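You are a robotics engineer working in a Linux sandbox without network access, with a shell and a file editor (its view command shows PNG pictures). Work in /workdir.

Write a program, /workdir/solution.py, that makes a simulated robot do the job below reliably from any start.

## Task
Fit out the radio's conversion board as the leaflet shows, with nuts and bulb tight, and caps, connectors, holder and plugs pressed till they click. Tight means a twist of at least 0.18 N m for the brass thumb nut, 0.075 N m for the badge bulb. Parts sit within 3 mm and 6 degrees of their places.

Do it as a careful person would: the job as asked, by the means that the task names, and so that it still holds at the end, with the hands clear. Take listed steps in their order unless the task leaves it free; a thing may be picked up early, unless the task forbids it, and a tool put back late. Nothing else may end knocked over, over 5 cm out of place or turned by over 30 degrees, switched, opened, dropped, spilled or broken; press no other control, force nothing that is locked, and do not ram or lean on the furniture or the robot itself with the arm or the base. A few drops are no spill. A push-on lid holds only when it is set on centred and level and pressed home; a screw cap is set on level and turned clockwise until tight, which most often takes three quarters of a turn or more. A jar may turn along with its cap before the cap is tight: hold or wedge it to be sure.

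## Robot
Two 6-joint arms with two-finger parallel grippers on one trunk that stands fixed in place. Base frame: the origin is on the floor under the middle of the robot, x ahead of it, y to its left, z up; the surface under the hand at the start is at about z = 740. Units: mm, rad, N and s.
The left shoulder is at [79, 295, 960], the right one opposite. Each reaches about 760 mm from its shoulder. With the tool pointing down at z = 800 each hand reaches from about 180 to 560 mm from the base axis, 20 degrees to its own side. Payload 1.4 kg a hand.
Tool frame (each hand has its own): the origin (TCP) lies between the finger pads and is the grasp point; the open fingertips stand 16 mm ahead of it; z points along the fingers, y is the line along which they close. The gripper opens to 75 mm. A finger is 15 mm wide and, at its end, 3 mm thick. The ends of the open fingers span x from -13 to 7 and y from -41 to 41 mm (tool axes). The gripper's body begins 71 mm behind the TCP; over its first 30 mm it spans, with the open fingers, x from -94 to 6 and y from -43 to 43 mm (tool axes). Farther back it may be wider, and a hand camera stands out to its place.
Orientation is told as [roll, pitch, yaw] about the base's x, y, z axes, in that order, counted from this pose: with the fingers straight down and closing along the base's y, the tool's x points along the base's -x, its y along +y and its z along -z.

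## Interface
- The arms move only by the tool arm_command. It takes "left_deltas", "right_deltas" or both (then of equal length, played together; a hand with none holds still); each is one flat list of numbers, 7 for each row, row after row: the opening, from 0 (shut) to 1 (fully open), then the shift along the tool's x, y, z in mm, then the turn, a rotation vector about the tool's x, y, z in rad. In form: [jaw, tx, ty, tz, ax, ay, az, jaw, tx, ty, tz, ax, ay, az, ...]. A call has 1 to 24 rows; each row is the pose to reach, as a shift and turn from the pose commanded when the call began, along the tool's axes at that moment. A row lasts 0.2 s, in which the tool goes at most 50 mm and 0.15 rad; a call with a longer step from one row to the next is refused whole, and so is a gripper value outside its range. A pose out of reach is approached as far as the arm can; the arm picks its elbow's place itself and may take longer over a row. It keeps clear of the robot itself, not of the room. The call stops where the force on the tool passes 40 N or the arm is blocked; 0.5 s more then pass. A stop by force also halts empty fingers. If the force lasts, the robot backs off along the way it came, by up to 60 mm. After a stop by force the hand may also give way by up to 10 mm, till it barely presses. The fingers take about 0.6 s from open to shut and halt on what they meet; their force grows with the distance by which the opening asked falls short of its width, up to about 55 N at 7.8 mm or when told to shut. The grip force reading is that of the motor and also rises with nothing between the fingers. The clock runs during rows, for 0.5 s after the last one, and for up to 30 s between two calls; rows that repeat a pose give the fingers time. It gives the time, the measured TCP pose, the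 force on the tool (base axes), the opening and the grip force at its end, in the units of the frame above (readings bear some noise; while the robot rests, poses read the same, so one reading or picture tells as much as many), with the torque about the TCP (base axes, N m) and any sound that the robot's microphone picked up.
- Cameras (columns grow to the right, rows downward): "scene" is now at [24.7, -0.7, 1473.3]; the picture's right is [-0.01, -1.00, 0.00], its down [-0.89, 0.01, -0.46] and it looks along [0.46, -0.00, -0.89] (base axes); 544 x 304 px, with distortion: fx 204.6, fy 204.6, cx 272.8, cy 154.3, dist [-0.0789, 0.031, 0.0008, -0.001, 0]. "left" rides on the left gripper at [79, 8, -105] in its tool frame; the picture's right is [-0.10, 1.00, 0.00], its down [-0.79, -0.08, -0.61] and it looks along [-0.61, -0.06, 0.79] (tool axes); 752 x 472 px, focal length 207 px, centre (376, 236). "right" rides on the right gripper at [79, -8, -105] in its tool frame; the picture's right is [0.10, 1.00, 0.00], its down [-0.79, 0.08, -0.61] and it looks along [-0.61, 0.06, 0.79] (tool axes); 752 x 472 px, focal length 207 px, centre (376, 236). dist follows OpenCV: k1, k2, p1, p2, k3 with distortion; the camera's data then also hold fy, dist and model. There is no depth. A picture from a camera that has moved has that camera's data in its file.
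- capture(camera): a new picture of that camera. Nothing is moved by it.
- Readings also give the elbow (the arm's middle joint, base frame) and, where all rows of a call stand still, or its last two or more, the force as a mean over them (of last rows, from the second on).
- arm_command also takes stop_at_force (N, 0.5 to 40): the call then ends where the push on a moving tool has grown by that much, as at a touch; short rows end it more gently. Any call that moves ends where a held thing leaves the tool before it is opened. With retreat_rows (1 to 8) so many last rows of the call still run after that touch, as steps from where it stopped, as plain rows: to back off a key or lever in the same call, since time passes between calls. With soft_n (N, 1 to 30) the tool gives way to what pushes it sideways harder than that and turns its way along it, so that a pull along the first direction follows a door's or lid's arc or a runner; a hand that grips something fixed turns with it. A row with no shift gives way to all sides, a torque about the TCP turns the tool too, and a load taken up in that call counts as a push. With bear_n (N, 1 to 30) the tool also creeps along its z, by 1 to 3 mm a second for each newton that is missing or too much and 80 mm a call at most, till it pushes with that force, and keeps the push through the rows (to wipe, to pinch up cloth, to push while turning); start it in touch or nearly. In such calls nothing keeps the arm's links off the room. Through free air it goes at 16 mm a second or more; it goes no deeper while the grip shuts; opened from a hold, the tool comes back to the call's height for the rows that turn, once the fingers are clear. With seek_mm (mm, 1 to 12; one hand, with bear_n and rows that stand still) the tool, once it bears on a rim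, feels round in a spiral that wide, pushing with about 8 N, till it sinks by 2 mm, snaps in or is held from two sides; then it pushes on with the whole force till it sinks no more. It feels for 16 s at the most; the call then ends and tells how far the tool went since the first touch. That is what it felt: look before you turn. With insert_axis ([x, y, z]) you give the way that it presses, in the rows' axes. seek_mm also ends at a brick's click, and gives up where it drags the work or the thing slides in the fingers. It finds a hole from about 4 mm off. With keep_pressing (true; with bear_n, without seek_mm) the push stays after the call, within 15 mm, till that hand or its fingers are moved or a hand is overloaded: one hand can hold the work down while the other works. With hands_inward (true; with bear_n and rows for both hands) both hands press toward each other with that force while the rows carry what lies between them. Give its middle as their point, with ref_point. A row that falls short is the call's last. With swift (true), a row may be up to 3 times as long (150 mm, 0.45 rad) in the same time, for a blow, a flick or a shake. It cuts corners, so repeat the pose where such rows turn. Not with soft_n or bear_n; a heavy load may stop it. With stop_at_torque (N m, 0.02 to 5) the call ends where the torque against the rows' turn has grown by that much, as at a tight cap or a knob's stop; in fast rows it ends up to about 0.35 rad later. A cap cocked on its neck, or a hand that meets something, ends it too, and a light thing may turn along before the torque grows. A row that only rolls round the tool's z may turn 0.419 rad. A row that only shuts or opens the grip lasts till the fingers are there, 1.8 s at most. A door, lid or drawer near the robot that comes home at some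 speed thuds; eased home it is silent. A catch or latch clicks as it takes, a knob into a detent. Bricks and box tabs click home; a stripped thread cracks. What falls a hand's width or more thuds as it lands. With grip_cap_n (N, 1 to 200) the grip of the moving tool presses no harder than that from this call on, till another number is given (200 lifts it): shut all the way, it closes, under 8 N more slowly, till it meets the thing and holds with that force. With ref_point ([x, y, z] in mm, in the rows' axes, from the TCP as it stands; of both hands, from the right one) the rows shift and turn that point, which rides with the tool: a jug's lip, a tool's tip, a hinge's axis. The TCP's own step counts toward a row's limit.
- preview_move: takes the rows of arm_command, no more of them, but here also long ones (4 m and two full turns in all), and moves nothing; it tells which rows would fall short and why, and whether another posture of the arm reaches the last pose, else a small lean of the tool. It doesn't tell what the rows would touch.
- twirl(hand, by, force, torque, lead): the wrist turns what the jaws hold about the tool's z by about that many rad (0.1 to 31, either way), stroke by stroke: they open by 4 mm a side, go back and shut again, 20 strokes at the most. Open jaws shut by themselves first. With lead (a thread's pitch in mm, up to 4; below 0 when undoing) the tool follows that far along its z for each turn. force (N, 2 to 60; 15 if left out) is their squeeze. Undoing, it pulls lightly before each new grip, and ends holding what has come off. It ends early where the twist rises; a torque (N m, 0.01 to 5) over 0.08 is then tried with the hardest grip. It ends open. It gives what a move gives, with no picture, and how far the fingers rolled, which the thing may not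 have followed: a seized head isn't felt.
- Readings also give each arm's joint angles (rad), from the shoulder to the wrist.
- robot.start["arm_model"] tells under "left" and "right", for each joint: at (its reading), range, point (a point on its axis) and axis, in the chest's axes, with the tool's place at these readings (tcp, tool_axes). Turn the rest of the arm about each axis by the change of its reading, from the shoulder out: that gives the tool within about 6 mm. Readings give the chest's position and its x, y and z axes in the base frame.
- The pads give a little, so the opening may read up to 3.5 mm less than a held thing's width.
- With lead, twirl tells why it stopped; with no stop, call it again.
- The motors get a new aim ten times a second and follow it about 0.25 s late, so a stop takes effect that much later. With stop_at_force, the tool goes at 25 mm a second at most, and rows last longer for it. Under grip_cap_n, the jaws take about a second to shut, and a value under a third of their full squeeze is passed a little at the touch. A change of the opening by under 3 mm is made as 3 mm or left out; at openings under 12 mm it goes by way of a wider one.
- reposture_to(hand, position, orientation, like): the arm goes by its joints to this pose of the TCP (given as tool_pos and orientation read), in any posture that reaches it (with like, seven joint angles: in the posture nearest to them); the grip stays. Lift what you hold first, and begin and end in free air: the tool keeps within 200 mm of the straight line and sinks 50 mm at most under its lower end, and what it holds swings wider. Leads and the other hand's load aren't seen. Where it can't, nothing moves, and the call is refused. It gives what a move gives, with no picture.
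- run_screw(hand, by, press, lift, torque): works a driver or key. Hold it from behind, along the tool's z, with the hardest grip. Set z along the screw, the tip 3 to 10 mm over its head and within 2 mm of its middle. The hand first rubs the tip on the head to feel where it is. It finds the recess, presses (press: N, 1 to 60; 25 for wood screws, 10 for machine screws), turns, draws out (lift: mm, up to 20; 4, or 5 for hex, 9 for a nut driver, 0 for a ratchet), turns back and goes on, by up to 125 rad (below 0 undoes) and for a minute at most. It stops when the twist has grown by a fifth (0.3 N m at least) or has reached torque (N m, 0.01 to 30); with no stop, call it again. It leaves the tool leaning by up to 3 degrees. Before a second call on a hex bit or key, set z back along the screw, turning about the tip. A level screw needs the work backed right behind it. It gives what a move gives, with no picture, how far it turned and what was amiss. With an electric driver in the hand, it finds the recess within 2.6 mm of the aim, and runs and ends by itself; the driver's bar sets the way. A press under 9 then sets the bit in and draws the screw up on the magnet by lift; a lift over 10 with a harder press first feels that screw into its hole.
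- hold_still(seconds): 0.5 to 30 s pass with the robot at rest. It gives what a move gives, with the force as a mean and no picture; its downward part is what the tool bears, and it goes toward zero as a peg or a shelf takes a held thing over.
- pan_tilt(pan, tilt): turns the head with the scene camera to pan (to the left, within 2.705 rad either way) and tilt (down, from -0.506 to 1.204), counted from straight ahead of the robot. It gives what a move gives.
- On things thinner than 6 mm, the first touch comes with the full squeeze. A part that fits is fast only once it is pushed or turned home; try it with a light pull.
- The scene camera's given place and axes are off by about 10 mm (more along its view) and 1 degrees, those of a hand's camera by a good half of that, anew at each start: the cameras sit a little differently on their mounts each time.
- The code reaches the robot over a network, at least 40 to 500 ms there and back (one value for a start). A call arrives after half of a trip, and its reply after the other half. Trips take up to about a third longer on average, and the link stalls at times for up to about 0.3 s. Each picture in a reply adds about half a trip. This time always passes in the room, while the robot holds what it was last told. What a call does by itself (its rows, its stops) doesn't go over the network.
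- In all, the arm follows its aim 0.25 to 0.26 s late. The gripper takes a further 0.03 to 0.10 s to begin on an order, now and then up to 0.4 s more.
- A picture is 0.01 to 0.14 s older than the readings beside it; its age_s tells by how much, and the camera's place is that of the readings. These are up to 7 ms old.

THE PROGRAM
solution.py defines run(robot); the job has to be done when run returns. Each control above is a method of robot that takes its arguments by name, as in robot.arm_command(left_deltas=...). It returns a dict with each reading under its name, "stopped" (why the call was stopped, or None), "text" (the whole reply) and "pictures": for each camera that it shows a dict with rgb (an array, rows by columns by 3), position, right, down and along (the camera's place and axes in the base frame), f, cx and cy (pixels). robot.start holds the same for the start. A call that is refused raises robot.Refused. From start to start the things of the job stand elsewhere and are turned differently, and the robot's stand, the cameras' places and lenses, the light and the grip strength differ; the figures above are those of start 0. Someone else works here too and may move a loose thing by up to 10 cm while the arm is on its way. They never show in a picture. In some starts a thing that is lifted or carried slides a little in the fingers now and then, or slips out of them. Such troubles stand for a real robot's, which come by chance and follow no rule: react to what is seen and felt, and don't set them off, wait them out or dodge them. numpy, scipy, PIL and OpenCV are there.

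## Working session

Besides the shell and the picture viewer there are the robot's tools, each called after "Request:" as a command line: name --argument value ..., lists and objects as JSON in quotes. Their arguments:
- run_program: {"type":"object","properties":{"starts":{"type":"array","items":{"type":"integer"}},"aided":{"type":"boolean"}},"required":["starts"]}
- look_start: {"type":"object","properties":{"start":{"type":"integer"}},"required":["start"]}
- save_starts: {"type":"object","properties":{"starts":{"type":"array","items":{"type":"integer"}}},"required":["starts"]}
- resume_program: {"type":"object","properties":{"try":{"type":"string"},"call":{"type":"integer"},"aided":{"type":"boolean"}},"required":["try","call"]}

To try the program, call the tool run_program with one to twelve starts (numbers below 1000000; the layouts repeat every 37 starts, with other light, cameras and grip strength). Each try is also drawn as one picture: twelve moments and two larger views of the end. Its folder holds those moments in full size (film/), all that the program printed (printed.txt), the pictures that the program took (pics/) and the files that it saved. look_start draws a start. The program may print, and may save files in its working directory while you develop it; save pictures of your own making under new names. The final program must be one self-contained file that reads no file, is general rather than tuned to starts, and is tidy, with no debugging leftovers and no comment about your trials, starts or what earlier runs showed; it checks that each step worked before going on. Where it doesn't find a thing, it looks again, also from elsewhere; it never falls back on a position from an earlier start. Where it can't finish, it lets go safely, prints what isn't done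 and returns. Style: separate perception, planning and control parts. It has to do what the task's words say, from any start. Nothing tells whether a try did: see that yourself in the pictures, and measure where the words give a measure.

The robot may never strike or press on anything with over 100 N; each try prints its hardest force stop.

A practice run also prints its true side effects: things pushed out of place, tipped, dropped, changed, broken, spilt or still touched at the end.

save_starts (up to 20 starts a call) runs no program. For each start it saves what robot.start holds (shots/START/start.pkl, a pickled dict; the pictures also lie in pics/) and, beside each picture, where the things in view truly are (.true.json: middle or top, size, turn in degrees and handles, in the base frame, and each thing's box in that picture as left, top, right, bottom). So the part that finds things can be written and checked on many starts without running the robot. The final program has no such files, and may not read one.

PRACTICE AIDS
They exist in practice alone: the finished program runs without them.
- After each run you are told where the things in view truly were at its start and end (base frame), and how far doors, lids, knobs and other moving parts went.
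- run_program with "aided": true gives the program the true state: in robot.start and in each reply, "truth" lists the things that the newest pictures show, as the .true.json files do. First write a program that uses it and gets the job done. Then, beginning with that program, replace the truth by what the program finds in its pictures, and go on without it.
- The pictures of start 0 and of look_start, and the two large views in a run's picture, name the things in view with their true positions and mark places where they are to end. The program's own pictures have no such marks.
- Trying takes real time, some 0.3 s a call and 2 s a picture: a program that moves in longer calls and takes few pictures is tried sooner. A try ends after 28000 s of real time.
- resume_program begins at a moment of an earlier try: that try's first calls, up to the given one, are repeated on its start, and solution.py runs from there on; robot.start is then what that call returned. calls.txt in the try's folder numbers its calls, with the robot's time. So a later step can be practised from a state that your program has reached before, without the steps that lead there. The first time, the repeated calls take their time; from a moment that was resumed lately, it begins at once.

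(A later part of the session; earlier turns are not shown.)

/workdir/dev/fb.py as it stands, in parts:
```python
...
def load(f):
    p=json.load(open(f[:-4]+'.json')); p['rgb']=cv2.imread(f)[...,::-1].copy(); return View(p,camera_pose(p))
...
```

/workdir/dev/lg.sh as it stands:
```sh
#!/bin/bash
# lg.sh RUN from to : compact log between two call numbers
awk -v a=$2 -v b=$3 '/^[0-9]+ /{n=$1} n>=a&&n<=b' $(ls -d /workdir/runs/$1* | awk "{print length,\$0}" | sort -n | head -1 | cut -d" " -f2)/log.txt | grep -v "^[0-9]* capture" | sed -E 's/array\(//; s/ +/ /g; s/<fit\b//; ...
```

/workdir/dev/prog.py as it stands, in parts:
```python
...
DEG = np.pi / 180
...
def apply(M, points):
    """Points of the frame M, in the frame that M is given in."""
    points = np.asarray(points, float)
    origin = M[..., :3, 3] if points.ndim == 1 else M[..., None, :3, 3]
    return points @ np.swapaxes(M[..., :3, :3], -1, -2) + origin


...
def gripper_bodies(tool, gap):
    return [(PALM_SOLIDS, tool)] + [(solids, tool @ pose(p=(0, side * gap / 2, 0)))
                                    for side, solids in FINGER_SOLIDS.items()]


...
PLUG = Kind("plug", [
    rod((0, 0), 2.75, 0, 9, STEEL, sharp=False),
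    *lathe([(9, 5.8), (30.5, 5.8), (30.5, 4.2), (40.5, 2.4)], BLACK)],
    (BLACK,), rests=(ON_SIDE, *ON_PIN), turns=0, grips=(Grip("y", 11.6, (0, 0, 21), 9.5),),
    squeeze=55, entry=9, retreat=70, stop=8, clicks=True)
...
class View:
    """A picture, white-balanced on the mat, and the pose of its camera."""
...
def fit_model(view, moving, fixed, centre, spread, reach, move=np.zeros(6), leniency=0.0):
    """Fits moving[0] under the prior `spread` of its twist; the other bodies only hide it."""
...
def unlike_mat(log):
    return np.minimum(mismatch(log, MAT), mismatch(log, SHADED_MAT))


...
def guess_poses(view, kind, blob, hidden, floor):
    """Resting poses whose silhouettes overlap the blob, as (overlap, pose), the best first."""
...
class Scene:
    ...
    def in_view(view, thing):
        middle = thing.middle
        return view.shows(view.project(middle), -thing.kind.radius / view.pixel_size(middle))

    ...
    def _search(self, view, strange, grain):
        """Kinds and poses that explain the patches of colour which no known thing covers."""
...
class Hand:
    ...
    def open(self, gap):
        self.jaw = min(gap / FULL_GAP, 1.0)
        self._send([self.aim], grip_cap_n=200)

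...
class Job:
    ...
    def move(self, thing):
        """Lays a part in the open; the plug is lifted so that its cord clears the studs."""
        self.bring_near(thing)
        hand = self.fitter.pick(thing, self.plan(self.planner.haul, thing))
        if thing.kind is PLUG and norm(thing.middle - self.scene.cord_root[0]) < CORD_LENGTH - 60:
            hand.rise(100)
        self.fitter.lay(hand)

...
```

```bash
cd /workdir && cat runs/069_start314/sum.txt; grep -n "STEP fit 15" runs/069_start314/log.txt; n=$(awk '/STEP fit 15/{f=1} f&&/^[0-9]+ /{print $1; exit}' runs/069_start314/log.txt); echo $n; dev/lg.sh 069_start314 $n $((n+75)) | grep -v "fit board\|fit ampl\|fit leaf" | head -150; sed -n 318,335p src/b_models.py; grep -n "JACK" src/*.py
```

```text
find_board 0
explore 4
missing []
fit 0 spacer 29
fit 1 spacer 50
fit 2 spacer 70
fit 3 spacer 90
fit 4 amplifier 111
clear_lane clamp bar 132 H l
clear_lane thumb nut 150 H l
fit 11 power supply 168 ^
clear_cord 11 power supply 197
fit 15 plug 199 l ~ P5:0 P9:0 P13:0 P33:0 P33:0 P33:0 [310: the plug does not go in] l r s [342: the plug is not where it was] r r r r r s [364: the plug is not where it was] r r r r r r r r r r r r [438: no plug is to be found] r r [488: no plug is to be found] s [503: the plug is not where it was] r s [523: the plug is not where it was] r s [539: the plug is not where it was]
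FAILED 15
cpu 120 calls 542 left [15]
453:STEP fit 15 plug
200
200 296s r park<travel<_look_at 14 [451.6 -339.6 930.3] F [6.7 0.4 0.1]  gap 75.0 0.0
201 300s r park<travel<_look_at 14 [291.5 -475.1 1002.3] F [-2.1 2.5 -3. ]  gap 75.0 0.0
202 303s l travel<_look_at<observe 13 [521.6 201. 786.7] F [-0.5 0.8 1.3]  gap 74.8 0.1
 LEG plug [508. 123. 746.] left yaw -130 tilt -5 -> yaw 75 tilt -5 [515. 195. 746.] width 11.6
204 308s l travel<pick<fetch 16 [470.3 188.1 832.8] F [1.1 0. -0.7]  gap 26.0 0.1
205 311s l travel<pick<fetch 16 [504.4 131. 788.1] F [-2.1 1.5 1.3]  gap 26.0 0.1
 fit plug 62 0.88 1 [-0.6 -0.1 -1.2 -0.2 0.1 -0.2]
207 313s l glide<pick<fetch 2 [503.7 130.7 774.4] F [-3.8 2.4 2.2]  gap 26.0 0.1
208 314s l glide<pick<fetch 3 [504.1 130.1 758.2] F [-5.3 3.2 3.5]  gap 26.0 0.6
 fit plug 70 0.63 1 [-0.2 -0.2 -0.4 0.2 -0.1 0.9]
210 315s l close<pick<fetch 2 [503.4 131. 758.3] F [-0.12 0.08 4.15]  gap 10.6 55.1
211 317s l glide<rise<_lift 3 [502.4 132.6 779.4] F [-3.1 1.3 -0.5]  gap 10.6 54.6
 fit plug 48 0.80 1 [-0.5 -0.3 -1.8 -0.1 0.1 0.4]
213 321s l travel<lay<fetch 17 [468.3 170. 824.6] F [5.6 -4.3 -1. ]  gap 10.6 55.0
214 325s l travel<lay<fetch 16 [504.2 181. 774.7] F [-1.8 -0.2 2.3]  gap 10.6 55.0
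 fit plug 47 0.72 1 [0.2 0.6 -1.2 0.1 -0. -0.4]
216 326s l glide<lay<fetch 3 [503.7 179.4 759.2] F [-2.8 0.3 2.5]  gap 10.6 54.7
217 327s l glide<lay<fetch 3 [504.2 179. 754.7] F [-5.4 1.1 3.1]  gap 10.6 54.9
218 328s l open<let_go<lay 1 [506.9 178.8 754. ] F [3.13 -0.46 2.03]  gap 31.5 0.0
219 330s l glide<withdraw<let_go 7 [508.6 187. 835.3] F [-0.4 -1.4 -2.4]  gap 31.5 0.0
 fit plug 51 0.72 14 [5.2 -1. -4.7 -0.3 0.2 -19.4]
221 332s l travel<_look_at<observe 6 [508.7 254.4 787.8] F [-0.8 -0.8 1.6]  gap 75.0 0.0
223 334s l travel<_look_at<observe 5 [529.3 250.1 784.4] F [-3.8 1.3 -0.2]  gap 75.0 0.0
 LEG plug [514. 172. 746.] left yaw 53 tilt 40 -> yaw 71 tilt -50 final lean -0.00 width 11.6
225 337s l travel<pick<fetch 6 [505.1 169.3 784. ] F [0.2 0.4 2.1]  gap 26.0 0.0
 fit plug 70 0.44 7 [0. 1.1 0.9 -0.5 0.2 1.6]
 fit plug 69 0.56 3 [2.2 4.7 0.3 -0.2 0.1 2.1]
227 338s l glide<pick<fetch 2 [509.8 176.7 773.7] F [-4. 2.1 -0.2]  gap 26.0 0.0
228 339s l glide<pick<fetch 3 [508.3 175.1 758.4] F [-2.5 2.8 3.5]  gap 26.0 0.1
 fit plug 74 0.38 5 [0.5 -0.5 0.7 -0.5 0.2 -1.9]
230 341s l close<pick<fetch 2 [508.9 176.2 758.4] F [-3.83 1.89 3.29]  gap 11.0 54.9
231 342s l glide<rise<_lift 3 [508.4 178. 779.3] F [1. -1. -2.]  gap 11.0 54.9
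 fit plug 55 0.38 1 [1.1 1.3 0.5 0.2 -0.1 0.1]
 fit plug 62 0.45 0 [0.5 0.7 1.2 0.6 -0.4 -0.2]
 fit plug 54 0.81 5 [-2.6 -3.7 1. -8. 5.6 0.4]
 SLID
233 346s l travel<come_over 16 [456.5 -16.2 848.1] F [-0.7 -1.2 2. ]  gap 11.0 54.9
 fit plug 54 0.54 1 [0.1 -0.2 -1.5 -0.4 0.4 0. ]
 fit plug 56 0.46 0 [0.1 -0.1 0.2 -0.5 0.3 0. ]
 fit plug 58 0.53 0 [0. 0. 1.6 -0.8 0.4 0. ]
235 348s l travel<come_over 3 [440.2 -16.7 844.3] F [7.6 -1.6 -1.3]  gap 11.0 55.4
 fit plug 54 0.43 0 [0. -0.1 -0.8 -0. 0.2 0. ]
 fit plug 54 0.38 0 [0. -0. -0.9 0.1 0.1 0. ]
 fit plug 78 0.34 13 [1.2 4.3 19.3 3.8 -1. 0. ]
237 350s l glide<come_over 4 [441.6 -17.5 819.2] F [-1.7 0.8 1.5]  gap 11.0 55.4
 at [0.2 1.1 23.4 -0.1 -0.1 0. ]
 fit plug 53 0.49 0 [0.1 -0.3 -2.1 -0.1 0.1 0. ]
 fit plug 51 0.50 0 [0.1 -0.3 -3.7 0.3 0. 0. ]
 fit plug 68 0.51 4 [0.1 -0.6 3.4 -8.8 3.5 -0.1]
 seen [0.9 1.3 24.3 0.1 -0.2 0. ] slid [5.6 0.6 10.6] sd [0.2 0.4] 
239 351s l glide 4 [440.6 -17.1 807.4] F [0.6 0.5 2. ]  gap 11.0 54.9
 at [0.6 0.2 12.3 0.1 -0.2 0. ]
 fit plug 55 0.36 0 [0. -0.4 -2.4 0. 0.3 0. ]
 fit plug 74 0.35 8 [0.2 2.2 16.1 0.4 -0.1 0. ]
 fit plug 89 0.41 34 [-0.8 0.6 38.3 -16.3 5.8 -0.1]
 seen [0.8 0. 12.3 0.1 -0.2 -0. ] slid [5.6 0.6 10.6] sd [0.2 0.4] 
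241 353s l glide 3 [441.2 -17.2 801.4] F [-6.3 1. 2.3]  gap 11.0 54.8
 at [0.8 0.5 6.2 -0. -0.2 0. ]
242 354s l press<press 4 [440.1 -16.3 797.7] F [3.89 -0.82 3.98]  gap 11.0 55.2
 at [0.3 -0.8 2.5 -0. -0. -0. ]
243 355s l press<press 3 [439.3 -18.1 799.1] F [-3.4 0.6 -0.5]  gap 11.0 54.9
 at [1.5 -0.6 4. 0.1 -0.6 0. ]
 fit plug 55 0.31 0 [0. 0.1 0.4 0.1 0. 0. ]
 fit plug 58 0.39 2 [0.2 1. 6. 0.1 0.1 0. ]
 fit plug 74 0.38 15 [-0.6 -0.1 21. -14.7 4.9 -0. ]
 seen [0.5 -0.3 3.6 0.1 -0.6 0. ] slid [5.6 0.6 10.6] sd [0.2 0.4] 
245 357s l glide 3 [439.6 -18.1 808.7] F [0.9 -0.1 -2.4]  gap 11.0 55.2
 at [0.7 -0.2 13.4 0.1 -0.6 -0. ]
246 358s l glide 2 [439.8 -18. 808.3] F [2.6 -0.4 -2. ]  gap 11.0 54.8
 at [0.8 -0.1 13. 0.1 -0.6 -0. ]
 fit plug 52 0.44 0 [-0. -0.1 -0.6 0.1 0.1 -0. ]
 fit plug 55 0.47 0 [-0. -0.2 -1.7 0.1 0.1 -0. ]
 fit plug 78 0.43 15 [-0.4 0.5 22.4 -14. 5. -0.1]
 seen [0.9 -0. 12.7 0.1 -0.6 0. ] slid [5.6 0.6 10.6] sd [0.3 0.4] 
248 360s l glide 3 [439.1 -18.6 802.3] F [-1. 1.2 0.4]  gap 11.0 55.0
 at [1. -0.5 6.7 -0.1 -0.2 0. ]
249 361s l press<press 4 [439.1 -16.7 798. ] F [-2.81 1.61 4.75]  gap 11.0 55.1
 at [-1.1 -1.2 2.3 -0.2 0.7 -0. ]
250 362s l press<press 4 [440.1 -15.5 794.6] F [-4.06 1.15 7.16]  gap 11.0 55.1
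 at [-2.6 -0.8 -0.8 -0.6 1.3 -0. ]
251 364s l press<press 4 [440. -14.8 792.7] F [-1.52 0.38 10.88]  gap 11.0 54.7
 at [-3. -1.3 -2. -0.6 1.5 -0. ]
252 365s l press<press 4 [440. -17.1 796.2] F [-3.1 0.8 0.9]  gap 11.0 54.7
 at [-1.2 -0.3 0.3 -0.6 0.9 0. ]
 fit plug 48 0.39 0 [0. -0.2 -1.1 -0. 0.2 0. ]
 fit plug 47 0.38 0 [0. -0.2 -1. -0.2 0.2 0. ]
 fit plug 105 0.19 45 [1.6 5.3 45.9 2.2 -0.5 0. ]
 seen [-0.2 -0.2 0.4 -0.6 0.9 -0. ] slid [5.6 0.6 10.6] sd [0.2 0.4] 
254 367s l glide 4 [441.8 -16.5 808.1] F [3.8 -3.4 -2.2]  gap 11.0 54.7
 at [0.8 0.8 12.5 0.1 0.2 -0. ]
255 368s l glide 2 [442.5 -16.4 807.2] F [1.9 -1.7 0.5]  gap 11.0 55.0
 at [0.5 1.4 11.6 0.1 0.2 0. ]
 fit plug 54 0.55 0 [0.1 0.1 0.5 0.1 -0. 0. ]
 fit plug 54 0.54 0 [0.1 0.2 0.2 0.3 -0.1 0. ]
 fit plug 55 0.52 0 [0.2 0.3 0.5 0.4 -0.1 0. ]
 seen [0.6 1.5 11.9 0.1 0.3 -0. ] slid [5.6 0.3 10.5] sd [0.3 0.4] 
257 370s l settle 4 [441. -16.3 807.4] F [1.1 -0.9 -0.5]  gap 11.0 54.9
 at [0.2 0.3 12. 0.3 0.4 0. ]
258 371s l glide 3 [441.2 -15.6 800.7] F [-0.5 -1.3 1.5]  gap 11.0 55.4
 at [0.3 -0.1 5.4 0.1 0. 0. ]
259 373s l press<press 4 [441.2 -14.1 795.6] F [-4.39 -1.31 2.78]  gap 11.0 54.7
 at [-1.5 -0.6 0.2 -0.2 0.7 0. ]
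260 374s l press<press 4 [441.2 -13.3 794.2] F [1.74 -2.54 5.9 ]  gap 11.0 55.0
 at [-2.5 -1. -1. -0.5 1.1 0. ]
261 376s l press<press 4 [440.6 -12.6 792.6] F [0.06 -3.22 10.13]  gap 11.0 55.0
 at [-2.9 -1.8 -1.7 -0.5 1. 0. ]
262 377s l press<press 4 [440.2 -12.4 791.1] F [-0.28 -2.33 13.1 ]  gap 11.0 54.9
 at [-3.3 -2.1 -2.6 -0.6 1.2 -0. ]
263 379s l press<press 5 [441.3 -14.8 795.6] F [4.5 -2.4 -0.5]  gap 11.0 54.9
 at [-0.5 -0.4 0.3 -0.2 -0.1 -0. ]
 fit plug 48 0.46 0 [0. -0.3 -1.9 -0. 0.1 0. ]
 fit plug 48 0.40 0 [0. -0.3 -1.5 -0.1 0.1 0. ]
 fit plug 57 0.40 1 [-0.1 -0.4 2.6 -2.8 1.1 0. ]
 seen [-0.1 -0. 0. -0.2 -0.2 -0. ] slid [5.6 0.4 10.6] sd [0.2 0.3] 
265 380s l glide 4 [441.1 -16.6 809.1] F [1.3 -2.3 -1.4]  gap 11.0 54.2
 at [0.1 1. 13.7 0.2 -0.2 0. ]
266 382s l glide 2 [441.3 -16.6 807.8] F [-6.4 0.7 1.2]  gap 11.0 55.5
 at [0.1 1.1 12.4 0.1 -0.2 -0. ]
 fit plug 54 0.58 0 [0. -0.3 -1.8 -0.1 0.2 0. ]
 fit plug 54 0.52 0 [-0. -0.3 -2.8 -0. 0.3 0. ]
 fit plug 53 0.46 0 [-0.1 -0.6 -3.8 -0.6 0.5 -0. ]
 seen [1.8 0.5 12.8 0.1 -0.3 -0. ] slid [5.6 0.5 10.6] sd [0.3 0.4] 
268 384s l settle 4 [441.4 -16. 807.2] F [1.6 -3.4 1. ]  gap 11.0 55.2
 at [1.4 0.4 12. 0.2 -0.3 0. ]
269 385s l settle 4 [441.2 -16.2 808.2] F [2.9 -2.6 -1.5]  gap 11.0 55.4
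 at [1.3 0.4 13. 0.3 -0.3 0. ]
270 386s l settle 4 [441.2 -16. 807.4] F [-1.2 -2.8 -1.2]  gap 11.0 55.3
 at [1.5 0.2 12.3 0.3 -0.4 -0. ]
271 388s l settle 4 [441.4 -16.3 809.2] F [-2.3 -2. 0. ]  gap 11.0 54.7
 at [1.4 0.4 14. -0.2 -0.3 -0. ]
272 389s l glide 3 [441.4 -14.8 801.8] F [0.2 -2.7 1.2]  gap 11.0 54.9
 at [1.1 -0.6 6.6 -0.2 -0.3 -0. ]
273 390s l press<press 4 [440.8 -13.6 795.3] F [-3.98 -2.23 2.57]  gap 11.0 55.2
 at [-2.4 -0.7 -0.3 -0.1 1.2 0. ]
274 392s l press<press 4 [440.6 -12.8 793.8] F [3.98 -4.7 5.17]  gap 11.0 54.8
 at [-2.6 -1.3 -1.5 -0.1 1.2 -0. ]
275 393s l press<press 4 [440.5 -12.4 792.9] F [-3.06 -2.56 9.13]  gap 11.0 54.9
 at [-3.4 -1.6 -1.7 -0.5 1.6 0. ]
    *lathe([(0, 7.7), (7, 7.7), (7, 13), (15, 13)], BRASS, shade=0.55, glint=GLINTING_BRASS),
    *[hole((0, 0), 3.1, z, (30, 25, 10)) for z in (0, 15)]],
    (BRASS, GLINTING_BRASS), count=2, rests=(UPRIGHT, UPSIDE_DOWN, ON_SIDE, ON_NECK_AND_RIM), turns=0,
    grips=(Grip("y", 26, (0, 0, 11), 8), Grip("y", 26, (0, 0, 7.5), 12, 3)),
    entry=16, stop=5.5, thread=Thread(1.0, 50, 0.35, 0.4, 0), cord_free=((36, 22), (22, 36)))
PLUG = Kind("plug", [
    rod((0, 0), 2.75, 0, 9, STEEL, sharp=False),
    *lathe([(9, 5.8), (30.5, 5.8), (30.5, 4.2), (40.5, 2.4)], BLACK)],
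    (BLACK,), rests=(ON_SIDE, *ON_PIN), turns=0, grips=(Grip("y", 11.6, (0, 0, 21), 9.5),),
    squeeze=55, entry=9, retreat=70, stop=8, clicks=True)
LEVER = Kind("lever connector", [
    block((0, 0), (30, 20), 0, 12.5, DARK_GREEN),
    *[block((5.67 * i, 0), (4.3, 16.3), 12.5, 14, WHITE) for i in range(-2, 3)]],
    (DARK_GREEN, PALE_GREEN, WHITE), count=2, rests=(UPRIGHT, ON_BACK, ON_SIDE, UPSIDE_DOWN), turns=2,
    grips=(Grip("y", 20, (0, 0, 11.5), 10), Grip("x", 30, (0, 0, 11.5), 10), Grip("x", 30, (0, 0, 5), 10, 3)),
    squeeze=55, entry=5, stop=4, capture=1.5, clicks=True)
HOLDER = Kind("lamp holder", [
    *lathe([(0, 9), (11, 9), (11, 13.1), (45.3, 13.1)], WHITE, shade=0.3),
src/b_models.py:263:SOCKETS_AT, JACK_AT = [(-18, -27), (18, -27)], (-42, 0)
src/b_models.py:289:    rod(JACK_AT, 7, PCB, 13, BLACK), hole(JACK_AT, 3.5, 13, (8, 6, 6)),
src/i_job.py:59:            Place(PLUG, amp, (*JACK_AT, 4)),
```

```bash
cd /workdir && sed -n 455,560p src/f_planning.py; sed -n 225,300p src/f_planning.py
```

```text
        R = tool_axes(np.arange(-60, 61, 5)[:, None] * DEG, np.arange(50, 66, 2.5) * DEG).reshape(-1, 3, 3)
        R = (R @ rot("z", np.array([[-90], [90]]) * DEG)).reshape(-1, 3, 3)
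        outward, corners = unit(R[:, :, 2] * (1, 1, 0)), apply(thing.pose, thing.kind.corners) - thing.middle
        height, shares = corners[:, 2].max() - 5, np.linspace(0.2, 1, 6)[:, None]
        beyond = (corners[corners[:, 2] > height] @ outward.T).max(0) + 9
        tips = thing.middle + height * UP + (shares * beyond)[..., None] * outward
        firsts = pose(R, tips - R @ (0.5, 0, FINGER[0, 0]))
        for way in (45, 30, 18):
            ends = [M.reshape(-1, 4, 4) for M in (firsts, shifted(firsts, -way * outward))]
            cost = np.maximum(*[self.costs(tools, 0, 25, [thing], 0.8, TABLE + 2, -0.01) for tools in ends])
            cornered = self.scene.on_board(thing.middle - (way + 14) * outward)
            cost += (np.where(cornered, np.inf, -2 * R[:, 2, 2]) - 3 * shares).ravel() + self.blur(cost.shape)
            a, k = np.unravel_index(cost.argmin(), cost.shape)
            if np.isfinite(cost[a, k]):
                return self.arms[a], ends[0][k], ends[1][k]
        return None

    def cornered(self, thing):
        """Whether a part lies so close behind the board that level fingers cannot get at it."""
        behind = self.scene.on_board(thing.middle - (55, 0, 0)) and not self.scene.on_board(thing.middle)
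        return behind and stretch_to(thing.middle) > 650 and self._pinch(thing, LEVEL_AXES)[1] is None

    def sweep(self, thing):
        """Like `drag`, but along the board's far edge, toward the nearer shoulder."""
        across, along = sorted(self.scene.board.pose[:3, :2].T, key=lambda axis: abs(axis[1]))
        across, along = across * np.sign(across[0]), along * np.sign(along[1] * thing.middle[1])
        R = tool_axes(np.arange(-75, 76, 5)[:, None] * DEG, np.arange(35, 66, 2.5) * DEG).reshape(-1, 3, 3)
        R = (R @ rot("z", np.arange(-90, 91, 15)[:, None] * DEG)).reshape(-1, 3, 3)
        beside = ((thing.middle - apply(thing.pose, thing.kind.corners)) @ along).max()
        tips = [thing.middle + 1.5 * UP - (beside + a) * along + b * across for a in (4, 8) for b in (3, 6, 9)]
        firsts = np.vstack([pose(R, tip - R @ (0.5, 0, FINGER[0, 0])) for tip in tips])
        firsts = firsts[np.max([arm.reach(firsts)[1] for arm in self.arms], axis=0) > -0.01]
        firsts = firsts[room_round(thing.kind, inv(thing.pose) @ firsts, gripper_balls(0)) > 2]
        wedging = -2 * firsts[:, :3, 2] @ along - apply(firsts, (0, 0, FINGER[0, 0])) @ across / 5
        for way in (50, 30, 18):
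            cost = np.max([self.costs(shifted(firsts, share * way * along), 0, 25, [thing], -0.5, spare=-0.01)
                           for share in (0, 0.5, 1)], axis=0) + wedging + self.blur((2, len(firsts)))
            if np.isfinite(cost).any():
                a, k = np.unravel_index(cost.argmin(), cost.shape)
                return self.arms[a], firsts[k], shifted(firsts[k], way * along)
        return None

    def resting_place(self, thing, leg):
        """Where a held part can be laid within easy reach: as it lay, or else as it is held.
        At worst it goes back where it came from."""
        start, arm, axes = leg.start, leg.arm, np.array([leg.start, thing.pose])[:, :3, :3]
        spots, crowding = self._free_spots(thing, axes)
        crowding[:, 1] += 5
        ends = thing.kind.resting(rot("z", YAWS) @ axes[:, None], spots[:, None, None]).reshape(-1, 4, 4)
        cost = self.costs(ends @ leg.grasp, leg.width + PICK_PLAY, 30, [thing], 3, TABLE - 6)[self.arms.index(arm)]
        cost += np.maximum(norm(ends[:, :2, 3] - shoulder(arm.side)[:2], axis=1) - 430, 0) / 150
        cost -= 0.5 * (thing.kind is SUPPLY) * ends[:, :3, 0] @ self.scene.board.pose[:3, 0]
        cost -= 1.5 * (thing.kind is PLUG) * ends[:, :3, 2] @ start[:3, 2]     # or the cord winds round a finger
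        cost += 2 * crowding.ravel() + norm(ends[:, :3, 3] - start[:3, 3], axis=1) / 1000 + self.blur(cost.shape)
        return start if np.isinf(cost.min(initial=np.inf)) else ends[cost.argmin()]

    # ---- working on a part that is in its place

    def stroke(self, thing, seat):
        """An arm, the tool's poses in the seat's frame for one clockwise stroke, and the width."""
        grasps = grasps_of(thing.kind)
        tilts = tilt_of(grasps.tool)
        some = np.flatnonzero((abs(tilts) < 61 * DEG) & (grasps.tool[:, 1, 1] > 0.9))
        tools = pose(rot("z", -np.arange(0, 2 * np.pi - 0.01, STROKE_STEP)))[:, None] @ grasps.tool[some]
        width = grasps.width[0]
        cost = np.maximum(*[self.costs(seat @ tools.reshape(-1, 4, 4), width + play, 12, [thing])
                            for play in (0, STROKE_PLAY)]).reshape((2,) + tools.shape[:2])
        own = grasps.cost[some] + 0.5 * tilts[some] ** 2 + self.blur((2, 1, len(some)))
        best = np.inf, None
        for steps in (18, 15, 12, 9, 7, 5, 3, 2):
            total = sum(np.roll(cost, -k, 1) for k in range(steps + 1)) / (steps + 1) + own + 8 / steps
            a, first, g = np.unravel_index(total.argmin(), total.shape)
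            if total[a, first, g] < best[0]:
                best = total[a, first, g], (self.arms[a], np.roll(tools[:, g], -first, 0)[:steps + 1], width)
        if best[1] is None:
            raise Trouble(f"no way to turn the {thing.kind.name}")
        return best[1]

    def poke(self, thing, seat):
        """An arm, the tool's pose in the seat's frame with its shut fingers on top of the part,
        and the point of the tool that touches."""
        R = tool_axes(YAWS[:, None], TILTS).reshape(-1, 3, 3)
        tips = np.array([(FINGER_FRONT, 0, FINGER[0, 0]), (FINGER[0, 1], 0, FINGER[0, 0])])
        points = np.exp(-(R[:, 2] @ tips.T)) @ tips / np.exp(-(R[:, 2] @ tips.T)).sum(1, keepdims=True)
        tools = pose(R, thing.kind.high[2] * UP - (R @ points[..., None])[..., 0])
        cost = self.costs(seat @ tools, 0, 30, [thing]) + tilt_of(R) ** 2 + self.blur((2, len(R)))
        a, k = np.unravel_index(cost.argmin(), cost.shape)
        if np.isinf(cost[a, k]):
            raise Trouble(f"no way to press on the {thing.kind.name}")
        return self.arms[a], tools[k], points[k]

    # ---- looking and travelling

    def viewpoint(self, point, distance, arm=None, sight=-UP):
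        """An arm and a tool pose from which its camera sees the point along about `sight`."""
        rays = unit(np.array([(x, 0, 1) for x in (-0.3, -0.1, 0.05)]))
        R = tool_axes(YAWS[:, None], np.arange(-20, 51, 10) * DEG).reshape(-1, 1, 3, 3)
        reaches = np.array([1, 1.15, 1.35, 1.7, 2.2, 3.2])[:, None, None]
        looks = (R @ rays[..., None])[..., 0] + 0 * reaches[..., None]
        tools = pose(R, point - looks * distance * reaches[..., None] - R @ CAMERA_AT).reshape(-1, 4, 4)
        cost = self.costs(tools, FULL_GAP, margin=12, floor=TABLE + 25)
        cost += (1.5 * np.log(reaches) + 1.5 * (1 - looks @ sight) + 0.15 * (rays[:, 0] + 0.3)).ravel()
        cost += self.blur(cost.shape)
        for row, other in zip(cost, self.arms):
            row += 0.06 * norm(other.reach(tools)[0] - other.q, axis=1) + (np.inf if arm not in (None, other) else 0)
        sights = apply(tools, CAMERA_AT) - point

    def _room_on_mat(self, thing):
        """For each cell of the mat, how far it is from anything but the thing."""
        scene, gone = self.scene, [thing, *self.overlooked]
        bare = reduce(np.logical_or, [scene.footprint(t.kind, t.pose, 10) for t in gone if t.loose], scene.mat.copy())
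        for other in scene.things:
            if other not in gone:
                bare &= ~scene.footprint(other.kind, other.pose, 3)
            if other not in gone and other in self.booked:
                bare &= ~scene.footprint(other.kind, self.booked[other], 25)
        bare &= abs(scene.CELLS[..., 1] - scene.board.pose[1, 3]) < 440
        bare &= (scene.CELLS[..., 0] > TRUNK_FRONT + 60) | (abs(scene.CELLS[..., 1]) > 200)
        if thing.kind is PLUG:
            root, outward = scene.cord_root
            cords = scene.CELLS - root[:2]
            bare &= (norm(cords, axis=-1) < CORD_LENGTH) & (norm(cords, axis=-1) > 40) & (cords @ outward[:2] > 0)
        elif thing.kind in AFTER_SUPPLY:
            bare &= ~scene.footprint(CORD_ARCH, scene.board.pose, 30)
        return ndimage.distance_transform_edt(np.pad(bare, 1))[1:-1, 1:-1] * scene.CELL

    def _room_at(self, room, xy):
        cells = (xy - self.scene.CELLS[0, 0]) / self.scene.CELL
        return ndimage.map_coordinates(room, np.moveaxis(cells, -1, 0), order=1)

    def _crowding_ahead(self, thing, points, ways):
        """How little room the mat offers on the ways that lead from the points."""
        spots = points[..., :2] + np.multiply.outer((70, 110, 150), unit(ways[..., :2]))
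        return np.exp(-self._room_at(self._room_on_mat(thing), spots) / 25).sum(0)

    def _free_spots(self, thing, axes):
        """Spots on the bare mat, and by spot, axes and yaw the cost of laying the thing there."""
        scene, kind, room = self.scene, thing.kind, self._room_on_mat(thing)
        near = np.min([norm(scene.CELLS - shoulder(arm.side)[:2], axis=-1) for arm in self.arms], axis=0) < 660
        spots, left = [], room * near
        while left.max() > min((kind.high - kind.low)[:2]) / 2 + 14:
            spots.append(scene.CELLS[np.unravel_index(left.argmax(), left.shape)])
            left[norm(scene.CELLS - spots[-1], axis=-1) < 45] = 0
        spots = np.reshape(spots, (-1, 2))
        poses = kind.resting(rot("z", YAWS) @ axes[:, None], (0, 0))
        gaps = self._room_at(room, spots[:, None, None, None] + apply(poses, kind.hull)[..., :2]).min(-1)
        return spots, np.where(gaps > 9, np.exp(-gaps / 8), np.inf) + self._cord_cost(kind, spots, poses)

    def _cord_cost(self, kind, spots, poses):
        """By spot and pose: the supply should neither come down on its plug nor trail it across
        the board, the plug should hold the cord stretched out, and other parts keep out of its lane."""
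        scene = self.scene
        if kind in AFTER_SUPPLY and CORD_ARCH not in self.reserved:
            gaps = scene.off_lane(spots[:, None, None, None] + apply(poses, kind.hull)[..., :2]).min(-1)
            return 1.5 * np.exp(-np.maximum(gaps, 0) / 12)
        if kind is SUPPLY:
            trail = scene.last_seen(PLUG)[:2, 3] - spots[:, None, None] - apply(poses, CORD_ROOT)[..., :2]
            ways = np.linspace(scene.last_seen(SUPPLY)[:3, 3], spots @ np.eye(2, 3), 5)[1:]
            return (1.5 * np.maximum((unit(trail) * poses[..., :2, 0]).sum(-1) + 0.1, 0)
                    + 0.8 * scene.on_board(ways).any(0)[:, None, None])
        if kind is not PLUG:
            return 0.0
        root = scene.cord_root[0][:2]
        cords = root + np.linspace(0, 1, 15)[:, None, None] * (spots - root)
        cost = np.maximum(170 - norm(spots - root, axis=1), 0) / 200 * bool(scene.loose(NUT))
        for part in scene.loose(BAR) + scene.loose(NUT):
            cost += np.exp(-np.maximum(norm(cords - part.middle[:2], axis=-1).min(0) - part.kind.radius, 0) / 25)
        return cost[:, None, None] + 0.8 * (1 + (unit(spots - root)[:, None, None] * poses[..., :2, 2]).sum(-1))

    def has_room_for(self, thing):
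        return np.isfinite(self._free_spots(thing, thing.pose[None, :3, :3])[1]).any()

    @staticmethod
    def _layings(thing):
        """Axes in which a part may be let go on the mat, with the rest that it then takes and the risk.
        One that has tumbled may have to stop over on a side."""
        kind = thing.kind
        usual = [R for R in kind.rests if R is kind.rests[0] or R is UPRIGHT]
        tumbled = all(angle_between(kind, thing.pose, M) > 30 * DEG for R in usual for M in pose(rot("z", YAWS) @ R))
        sides = [R for R in kind.rests[1:] if tumbled and abs(R[2, 2]) < 0.1]
        layings = [(R, k, 0.5 * (k >= len(usual))) for k, R in enumerate(usual + sides)]
        layings += [(R @ rot(grip.axis, share * kind.self_righting), k, 0.5 * share ** 2)
```

```bash
cd /workdir/dev && cat sc.py | head -40; python sc.py 069_start314:226,376,215,130 069_start314:229,376,215,130 069_start314:232,376,215,130 069_start314:234,376,215,130 069_start314:238,376,215,130 069_start314:240,376,215,130
```

```text
# sc.py RUN:n[,u,v,w] ...  plain crops of st pictures
import sys,cv2,numpy as np
out=[]; run=None
for a in sys.argv[1:]:
    if ':' in a: run,a=a.split(':')
    n,*r=a.split(','); u,v,w=map(float,r) if r else (376,190,440)
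    im=cv2.imread(f'/workdir/runs/{run}/st/{n}.jpg')
    s=420/w; c=cv2.warpAffine(im,np.array([[s,0,210-s*u],[0,s,160-s*v]]),(420,320),flags=cv2.INTER_CUBIC)
    c=(255*(c/255.)**0.7).astype('u1'); cv2.putText(c,run[-6:]+':'+n,(4,16),0,.55,(0,255,255),1); out.append(c)
while len(out)%3: out.append(0*out[0])
cv2.imwrite('/workdir/v/a.png',np.vstack([np.hstack(out[i:i+3]) for i in range(0,len(out),3)]))
```

View /workdir/v/a.png

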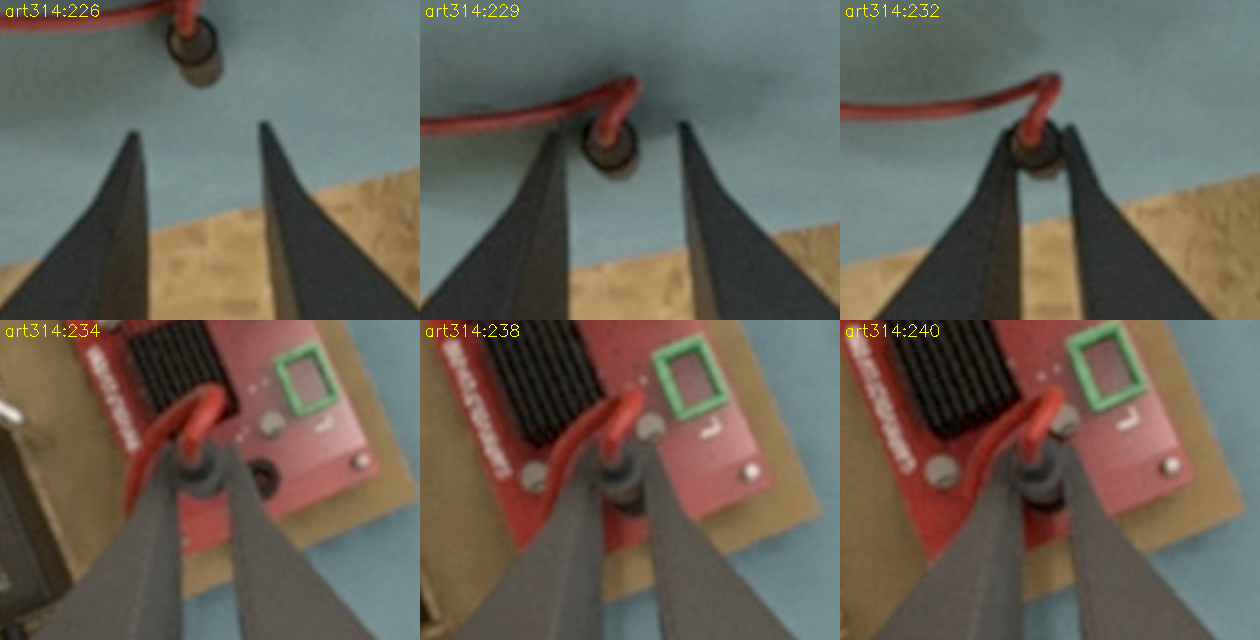

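```bash
cd /workdir && cat runs/069_start316/sum.txt | tail -4; grep -n "def squared" -A14 src/f_planning.py; ls runs/069_start316 | grep -v ck; grep -i plug runs/069_start316/*.txt runs/069_start316/*.json 2>/dev/null | grep -v "log.txt\|sum.txt" | head -5 | cut -c1-400; cd dev;  python sc.py 069_start316:445,376,215,300 069_start316:451,376,215,300 069_start316:458,376,215,300 069_start316:465,376,215,300 069_start316:467,376,215,300 069_start316:474,376,215,300
```

```text
clear_cord 11 power supply 437 r s
fit 15 plug 443 [445: the plug is not where it was] s [451: the plug is not where it was] s [458: the plug is not where it was] s [467: the plug is not where it was] s [474: the plug is not where it was] r s ~ l l [541: the plug cannot be set in as it is held] l [553: the plug is not where it was] r r r r r r r r r r r r r s [644: the plug is not where it was]
FAILED 15
cpu 161 calls 647 left [15]
636:def squared(thing):
637-    """The pose of a thing with its small errors of lean taken out."""
638-    M = settled(thing.kind, thing.pose)
639-    return shifted(M, thing.middle - apply(M, thing.kind.middle))
640-
641-
calls.txt
film
film.png
log.txt
pics
printed.txt
solution.py
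st
sum.txt
runs/069_start316/printed.txt:FAILED 15 the plug is not where it was
```

View /workdir/v/a.png

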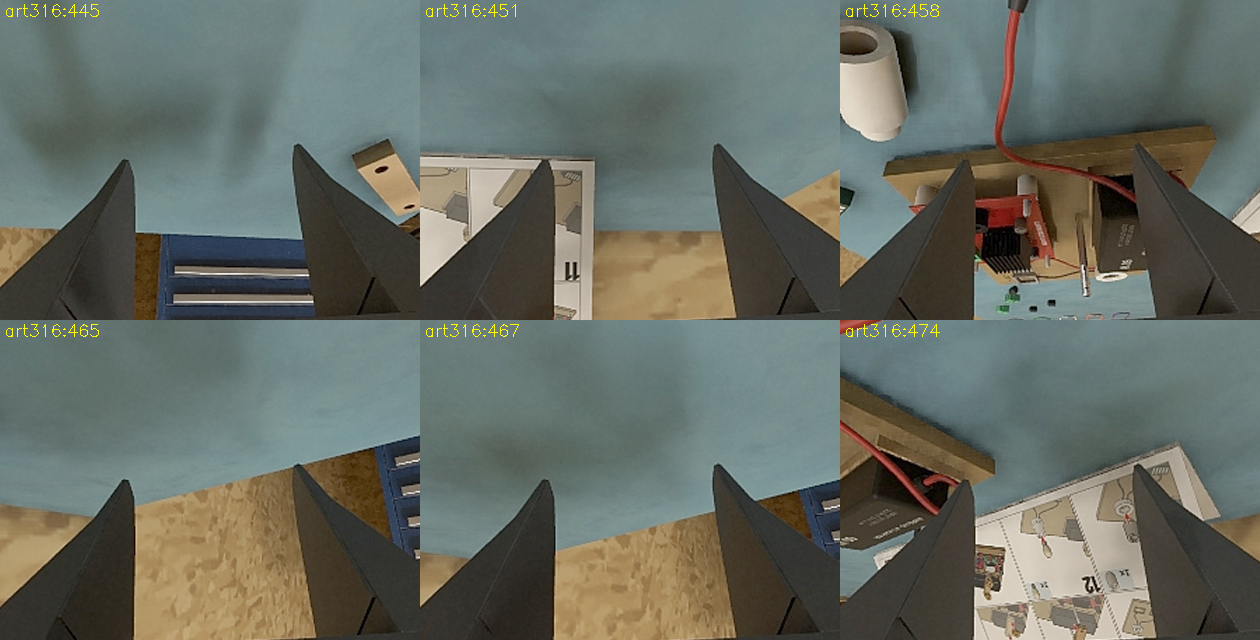

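```bash
cd /workdir/dev; cat ../runs/069_start316/sum.txt | cut -c1-300;  python sc.py 069_start316:445,376,130,340 069_start316:451,376,130,340 069_start316:458,376,130,340 069_start316:465,376,130,340 069_start316:467,376,130,340 069_start316:474,376,130,340; grep -n "ON_PIN" ../src/b_models.py
```

```text
find_board 0
explore 4
missing []
fit 0 spacer 30 r
fit 1 spacer 55 D m m
fit 2 spacer 102 ~
fit 3 spacer 124
fit 4 amplifier 148 ~
clear_lane thumb nut 171 H [174: the thumb nut is not where it was] H l
clear_lane lever connector 192 H l
fit 11 power supply 208 H l s CORD H [235: the plug is not where it was] [248: the power supply is not held right] l CORD H l [280: the power supply is not where it was] s CORD H l CORD H l ~ ^ [330: move stopped: stopped in row 5 (left hand): the held thing left the to] r r r r r r s CORD H l [377:
clear_cord 11 power supply 437 r s
fit 15 plug 443 [445: the plug is not where it was] s [451: the plug is not where it was] s [458: the plug is not where it was] s [467: the plug is not where it was] s [474: the plug is not where it was] r s ~ l l [541: the plug cannot be set in as it is held] l [553: the plug is not where it was] r
FAILED 15
cpu 161 calls 647 left [15]
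214:ON_PIN = rot("y", np.array([67, 50]) * DEG)     # a plug whose stiff cord holds its tail up
326:    (BLACK,), rests=(ON_SIDE, *ON_PIN), turns=0, grips=(Grip("y", 11.6, (0, 0, 21), 9.5),),
```

View /workdir/v/a.png

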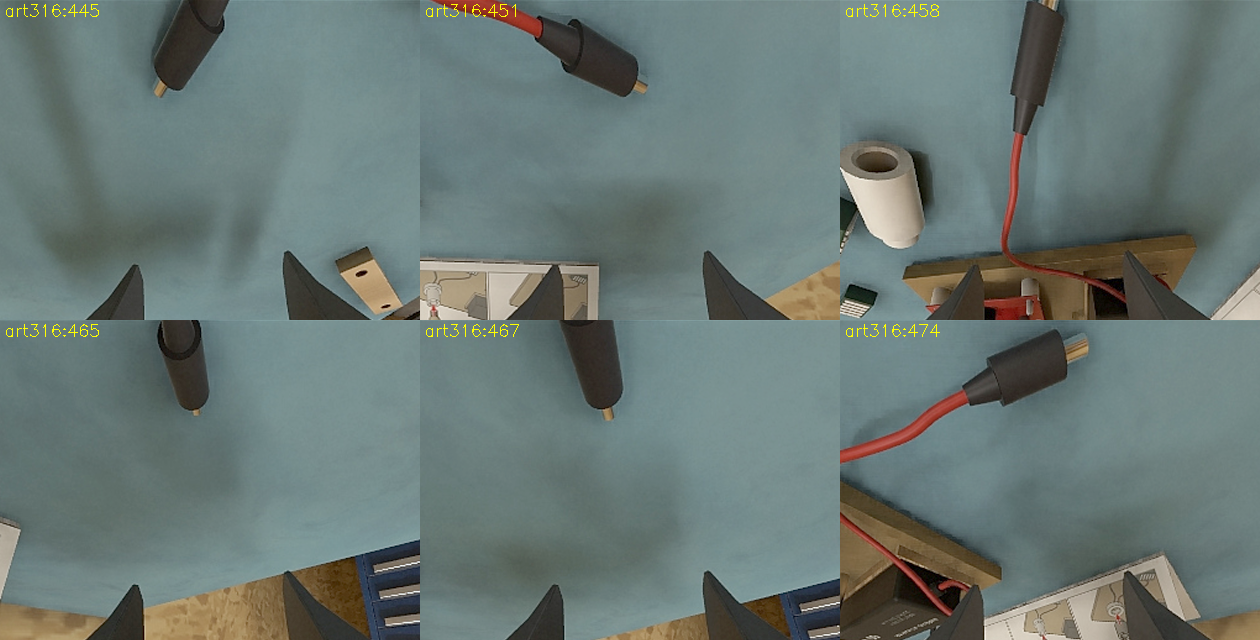

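```bash
cd /workdir/dev; cat > hov.py <<'E'
import pickle,cv2,numpy as np,pk,prog
from prog import *
np.set_printoptions(precision=2,suppress=True)
job=pk.load('/workdir/runs/069_start316/ck443.pkl'); sc=job.scene
_r=prog.recognise
def rec(view,kinds,blob,hidden,floor,others):
    r=_r(view,kinds,blob,hidden,floor,others)
    if PLUG in kinds and len(blob)>500:
        print('  blob',len(blob),blob.mean(0),[k.name for k in kinds])
        for h in (0,8,16,24,32):
            g=guess_poses(view,PLUG,blob,hidden,floor+h)
            m=_r(view,[PLUG],blob,hidden,floor+h,others)
            f=m and fit_model(view,[(PLUG.solids,m[1])],others,apply(m[1],PLUG.middle),np.diag(np.square([4,4,4,.15,.15,.15])),5)
            print('   ',h,g and round(g[0][0],2),m and (apply(m[1],PLUG.middle),m[1][:3,2],f and (round(f.share,2),f.move[:3],f.move[3:]/DEG)))
    return r
prog.recognise=rec
for n in (445,451,458,465,467,474):
    d=pickle.load(open(f'/workdir/runs/069_start316/st/{n}.pkl','rb')); im=cv2.imread(f'/workdir/runs/069_start316/st/{n}.jpg')[...,::-1]
    v=View(dict(rgb=im,f=d['f'][0],cx=d['c'][0],cy=d['c'][1]),d['cam'])
    class A: pose=d['tool']; gap=d['gap']
    v.arm=A
    for t in sc.parts:
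        if t.kind is PLUG: t.known=False
    sc.bodies_around=lambda view,but=(): gripper_bodies(A.pose,A.gap)+[t.body for t in sc.things if sc.in_view(view,t)]
    print(n,[(apply(M,PLUG.middle),M[:3,2]) for k,M,_ in d['things'] if k=='plug'])
    print('  ->',[(k.name,apply(M,k.middle)) for k,M in sc._search(v,unlike_mat(v.log),1.2)])
E
python hov.py
```

```text
445 [(array([573.21, 310.92, 745.8 ]), array([-0.66, -0.75,  0.  ]))]
  -> []
451 [(array([573.26, 310.98, 745.8 ]), array([-0.66, -0.75,  0.  ]))]
  blob 2664 [344.22  46.63] ['plug', 'cap']
    0 0.9 (array([574.71, 307.77, 750.44]), array([-0.42, -0.82,  0.39]), (np.float64(0.85), array([-1.32, -0.08,  2.73]), array([-0.87,  0.5 ,  0.11])))
    8 0.88 (array([570.83, 307.47, 758.44]), array([-0.43, -0.82,  0.39]), (np.float64(0.86), array([ 2.54,  0.22, -5.21]), array([-0.89,  0.55,  0.17])))
    16 0.73 (array([566.94, 307.18, 766.44]), array([-0.43, -0.82,  0.39]), (np.float64(0.35), array([-0.61,  1.66,  0.1 ]), array([1.93, 0.18, 2.49])))
    24 0.62 (array([563.06, 306.88, 774.44]), array([-0.43, -0.81,  0.39]), (np.float64(0.06), array([ 1.61,  0.81, -4.17]), array([ 8.  , -3.14,  2.69])))
    32 0.5 None
  blob 2216 [343.35  48.5 ] ['plug', 'cap']
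    0 0.77 (array([574.72, 307.77, 750.44]), array([-0.42, -0.82,  0.39]), (np.float64(0.85), array([-1.32, -0.08,  2.73]), array([-0.89,  0.48,  0.04])))
    8 0.66 (array([570.83, 307.47, 758.44]), array([-0.43, -0.82,  0.39]), (np.float64(0.86), array([ 2.54,  0.21, -5.21]), array([-0.89,  0.55,  0.18])))
    16 0.61 (array([566.94, 307.18, 766.44]), array([-0.43, -0.82,  0.39]), (np.float64(0.35), array([-0.61,  1.66,  0.1 ]), array([1.93, 0.18, 2.49])))
    24 0.54 None
    32 0.42 None
  -> []
458 [(array([573.24, 310.95, 745.8 ]), array([-0.66, -0.75,  0.  ]))]
  blob 2694 [364.52  50.7 ] ['plug', 'cap']
    0 0.86 (array([574.82, 307.86, 750.44]), array([-0.39, -0.83,  0.39]), (np.float64(0.9), array([-0.05,  0.08,  0.89]), array([-0.12,  0.26,  0.43])))
    8 0.88 (array([575.04, 310.12, 758.44]), array([-0.39, -0.83,  0.39]), (np.float64(0.86), array([-0.25, -2.1 , -6.85]), array([ 0.46, -0.11,  0.21])))
    16 0.75 (array([575.26, 312.42, 766.44]), array([-0.39, -0.83,  0.39]), (np.float64(0.42), array([ 1.25,  0.72, -0.38]), array([ 1.01, -0.63, -0.34])))
    24 0.65 (array([575.51, 314.8 , 774.44]), array([-0.39, -0.83,  0.39]), (np.float64(0.21), array([ 0.24, -3.23, -6.22]), array([-8.07,  3.77, -0.01])))
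    32 0.57 None
  blob 2562 [364.54  50.86] ['plug', 'cap']
    0 0.82 (array([574.82, 307.86, 750.44]), array([-0.39, -0.83,  0.39]), (np.float64(0.9), array([-0.05,  0.08,  0.89]), array([-0.12,  0.26,  0.43])))
    8 0.85 (array([575.04, 310.12, 758.44]), array([-0.39, -0.83,  0.39]), (np.float64(0.86), array([-0.25, -2.11, -6.85]), array([ 0.47, -0.11,  0.23])))
    16 0.72 (array([575.26, 312.42, 766.44]), array([-0.39, -0.83,  0.39]), (np.float64(0.42), array([ 1.26,  0.72, -0.37]), array([ 1.  , -0.63, -0.35])))
    24 0.63 None
    32 0.51 None
  -> []
465 [(array([573.61, 309.56, 745.79]), array([-0.54, -0.84,  0.  ]))]
  -> []
467 [(array([574.12, 309.  , 745.8 ]), array([-0.45, -0.89,  0.01]))]
  -> []
474 [(array([573.6 , 309.28, 745.79]), array([-0.55, -0.84,  0.  ]))]
  blob 2894 [352.45  42.55] ['plug', 'cap']
    0 0.89 (array([574.93, 308.24, 750.44]), array([-0.44, -0.81,  0.39]), (np.float64(0.85), array([-0.76,  0.51,  1.99]), array([ 3.24, -0.67,  2.25])))
    8 0.92 (array([571.95, 310.45, 758.44]), array([-0.45, -0.8 ,  0.39]), (np.float64(0.86), array([ 2.19, -1.67, -5.9 ]), array([ 3.09, -0.4 ,  2.71])))
    16 0.79 (array([568.97, 312.68, 766.44]), array([-0.45, -0.8 ,  0.39]), (np.float64(0.3), array([ 1.2 , -0.18, -4.29]), array([2.52, 0.13, 3.17])))
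    24 0.67 None
    32 0.52 None
  blob 2593 [352.67  43.84] ['plug', 'cap']
    0 0.88 (array([574.93, 308.24, 750.44]), array([-0.44, -0.81,  0.39]), (np.float64(0.85), array([-0.76,  0.51,  2.  ]), array([ 3.24, -0.67,  2.25])))
    8 0.84 (array([571.95, 310.46, 758.44]), array([-0.45, -0.81,  0.39]), (np.float64(0.85), array([ 2.19, -1.68, -5.9 ]), array([ 3.04, -0.44,  2.55])))
    16 0.7 (array([568.97, 312.68, 766.44]), array([-0.45, -0.8 ,  0.39]), (np.float64(0.3), array([ 1.17, -0.15, -4.21]), array([2.54, 0.12, 3.18])))
    24 0.64 None
    32 0.5 None
  -> []
```

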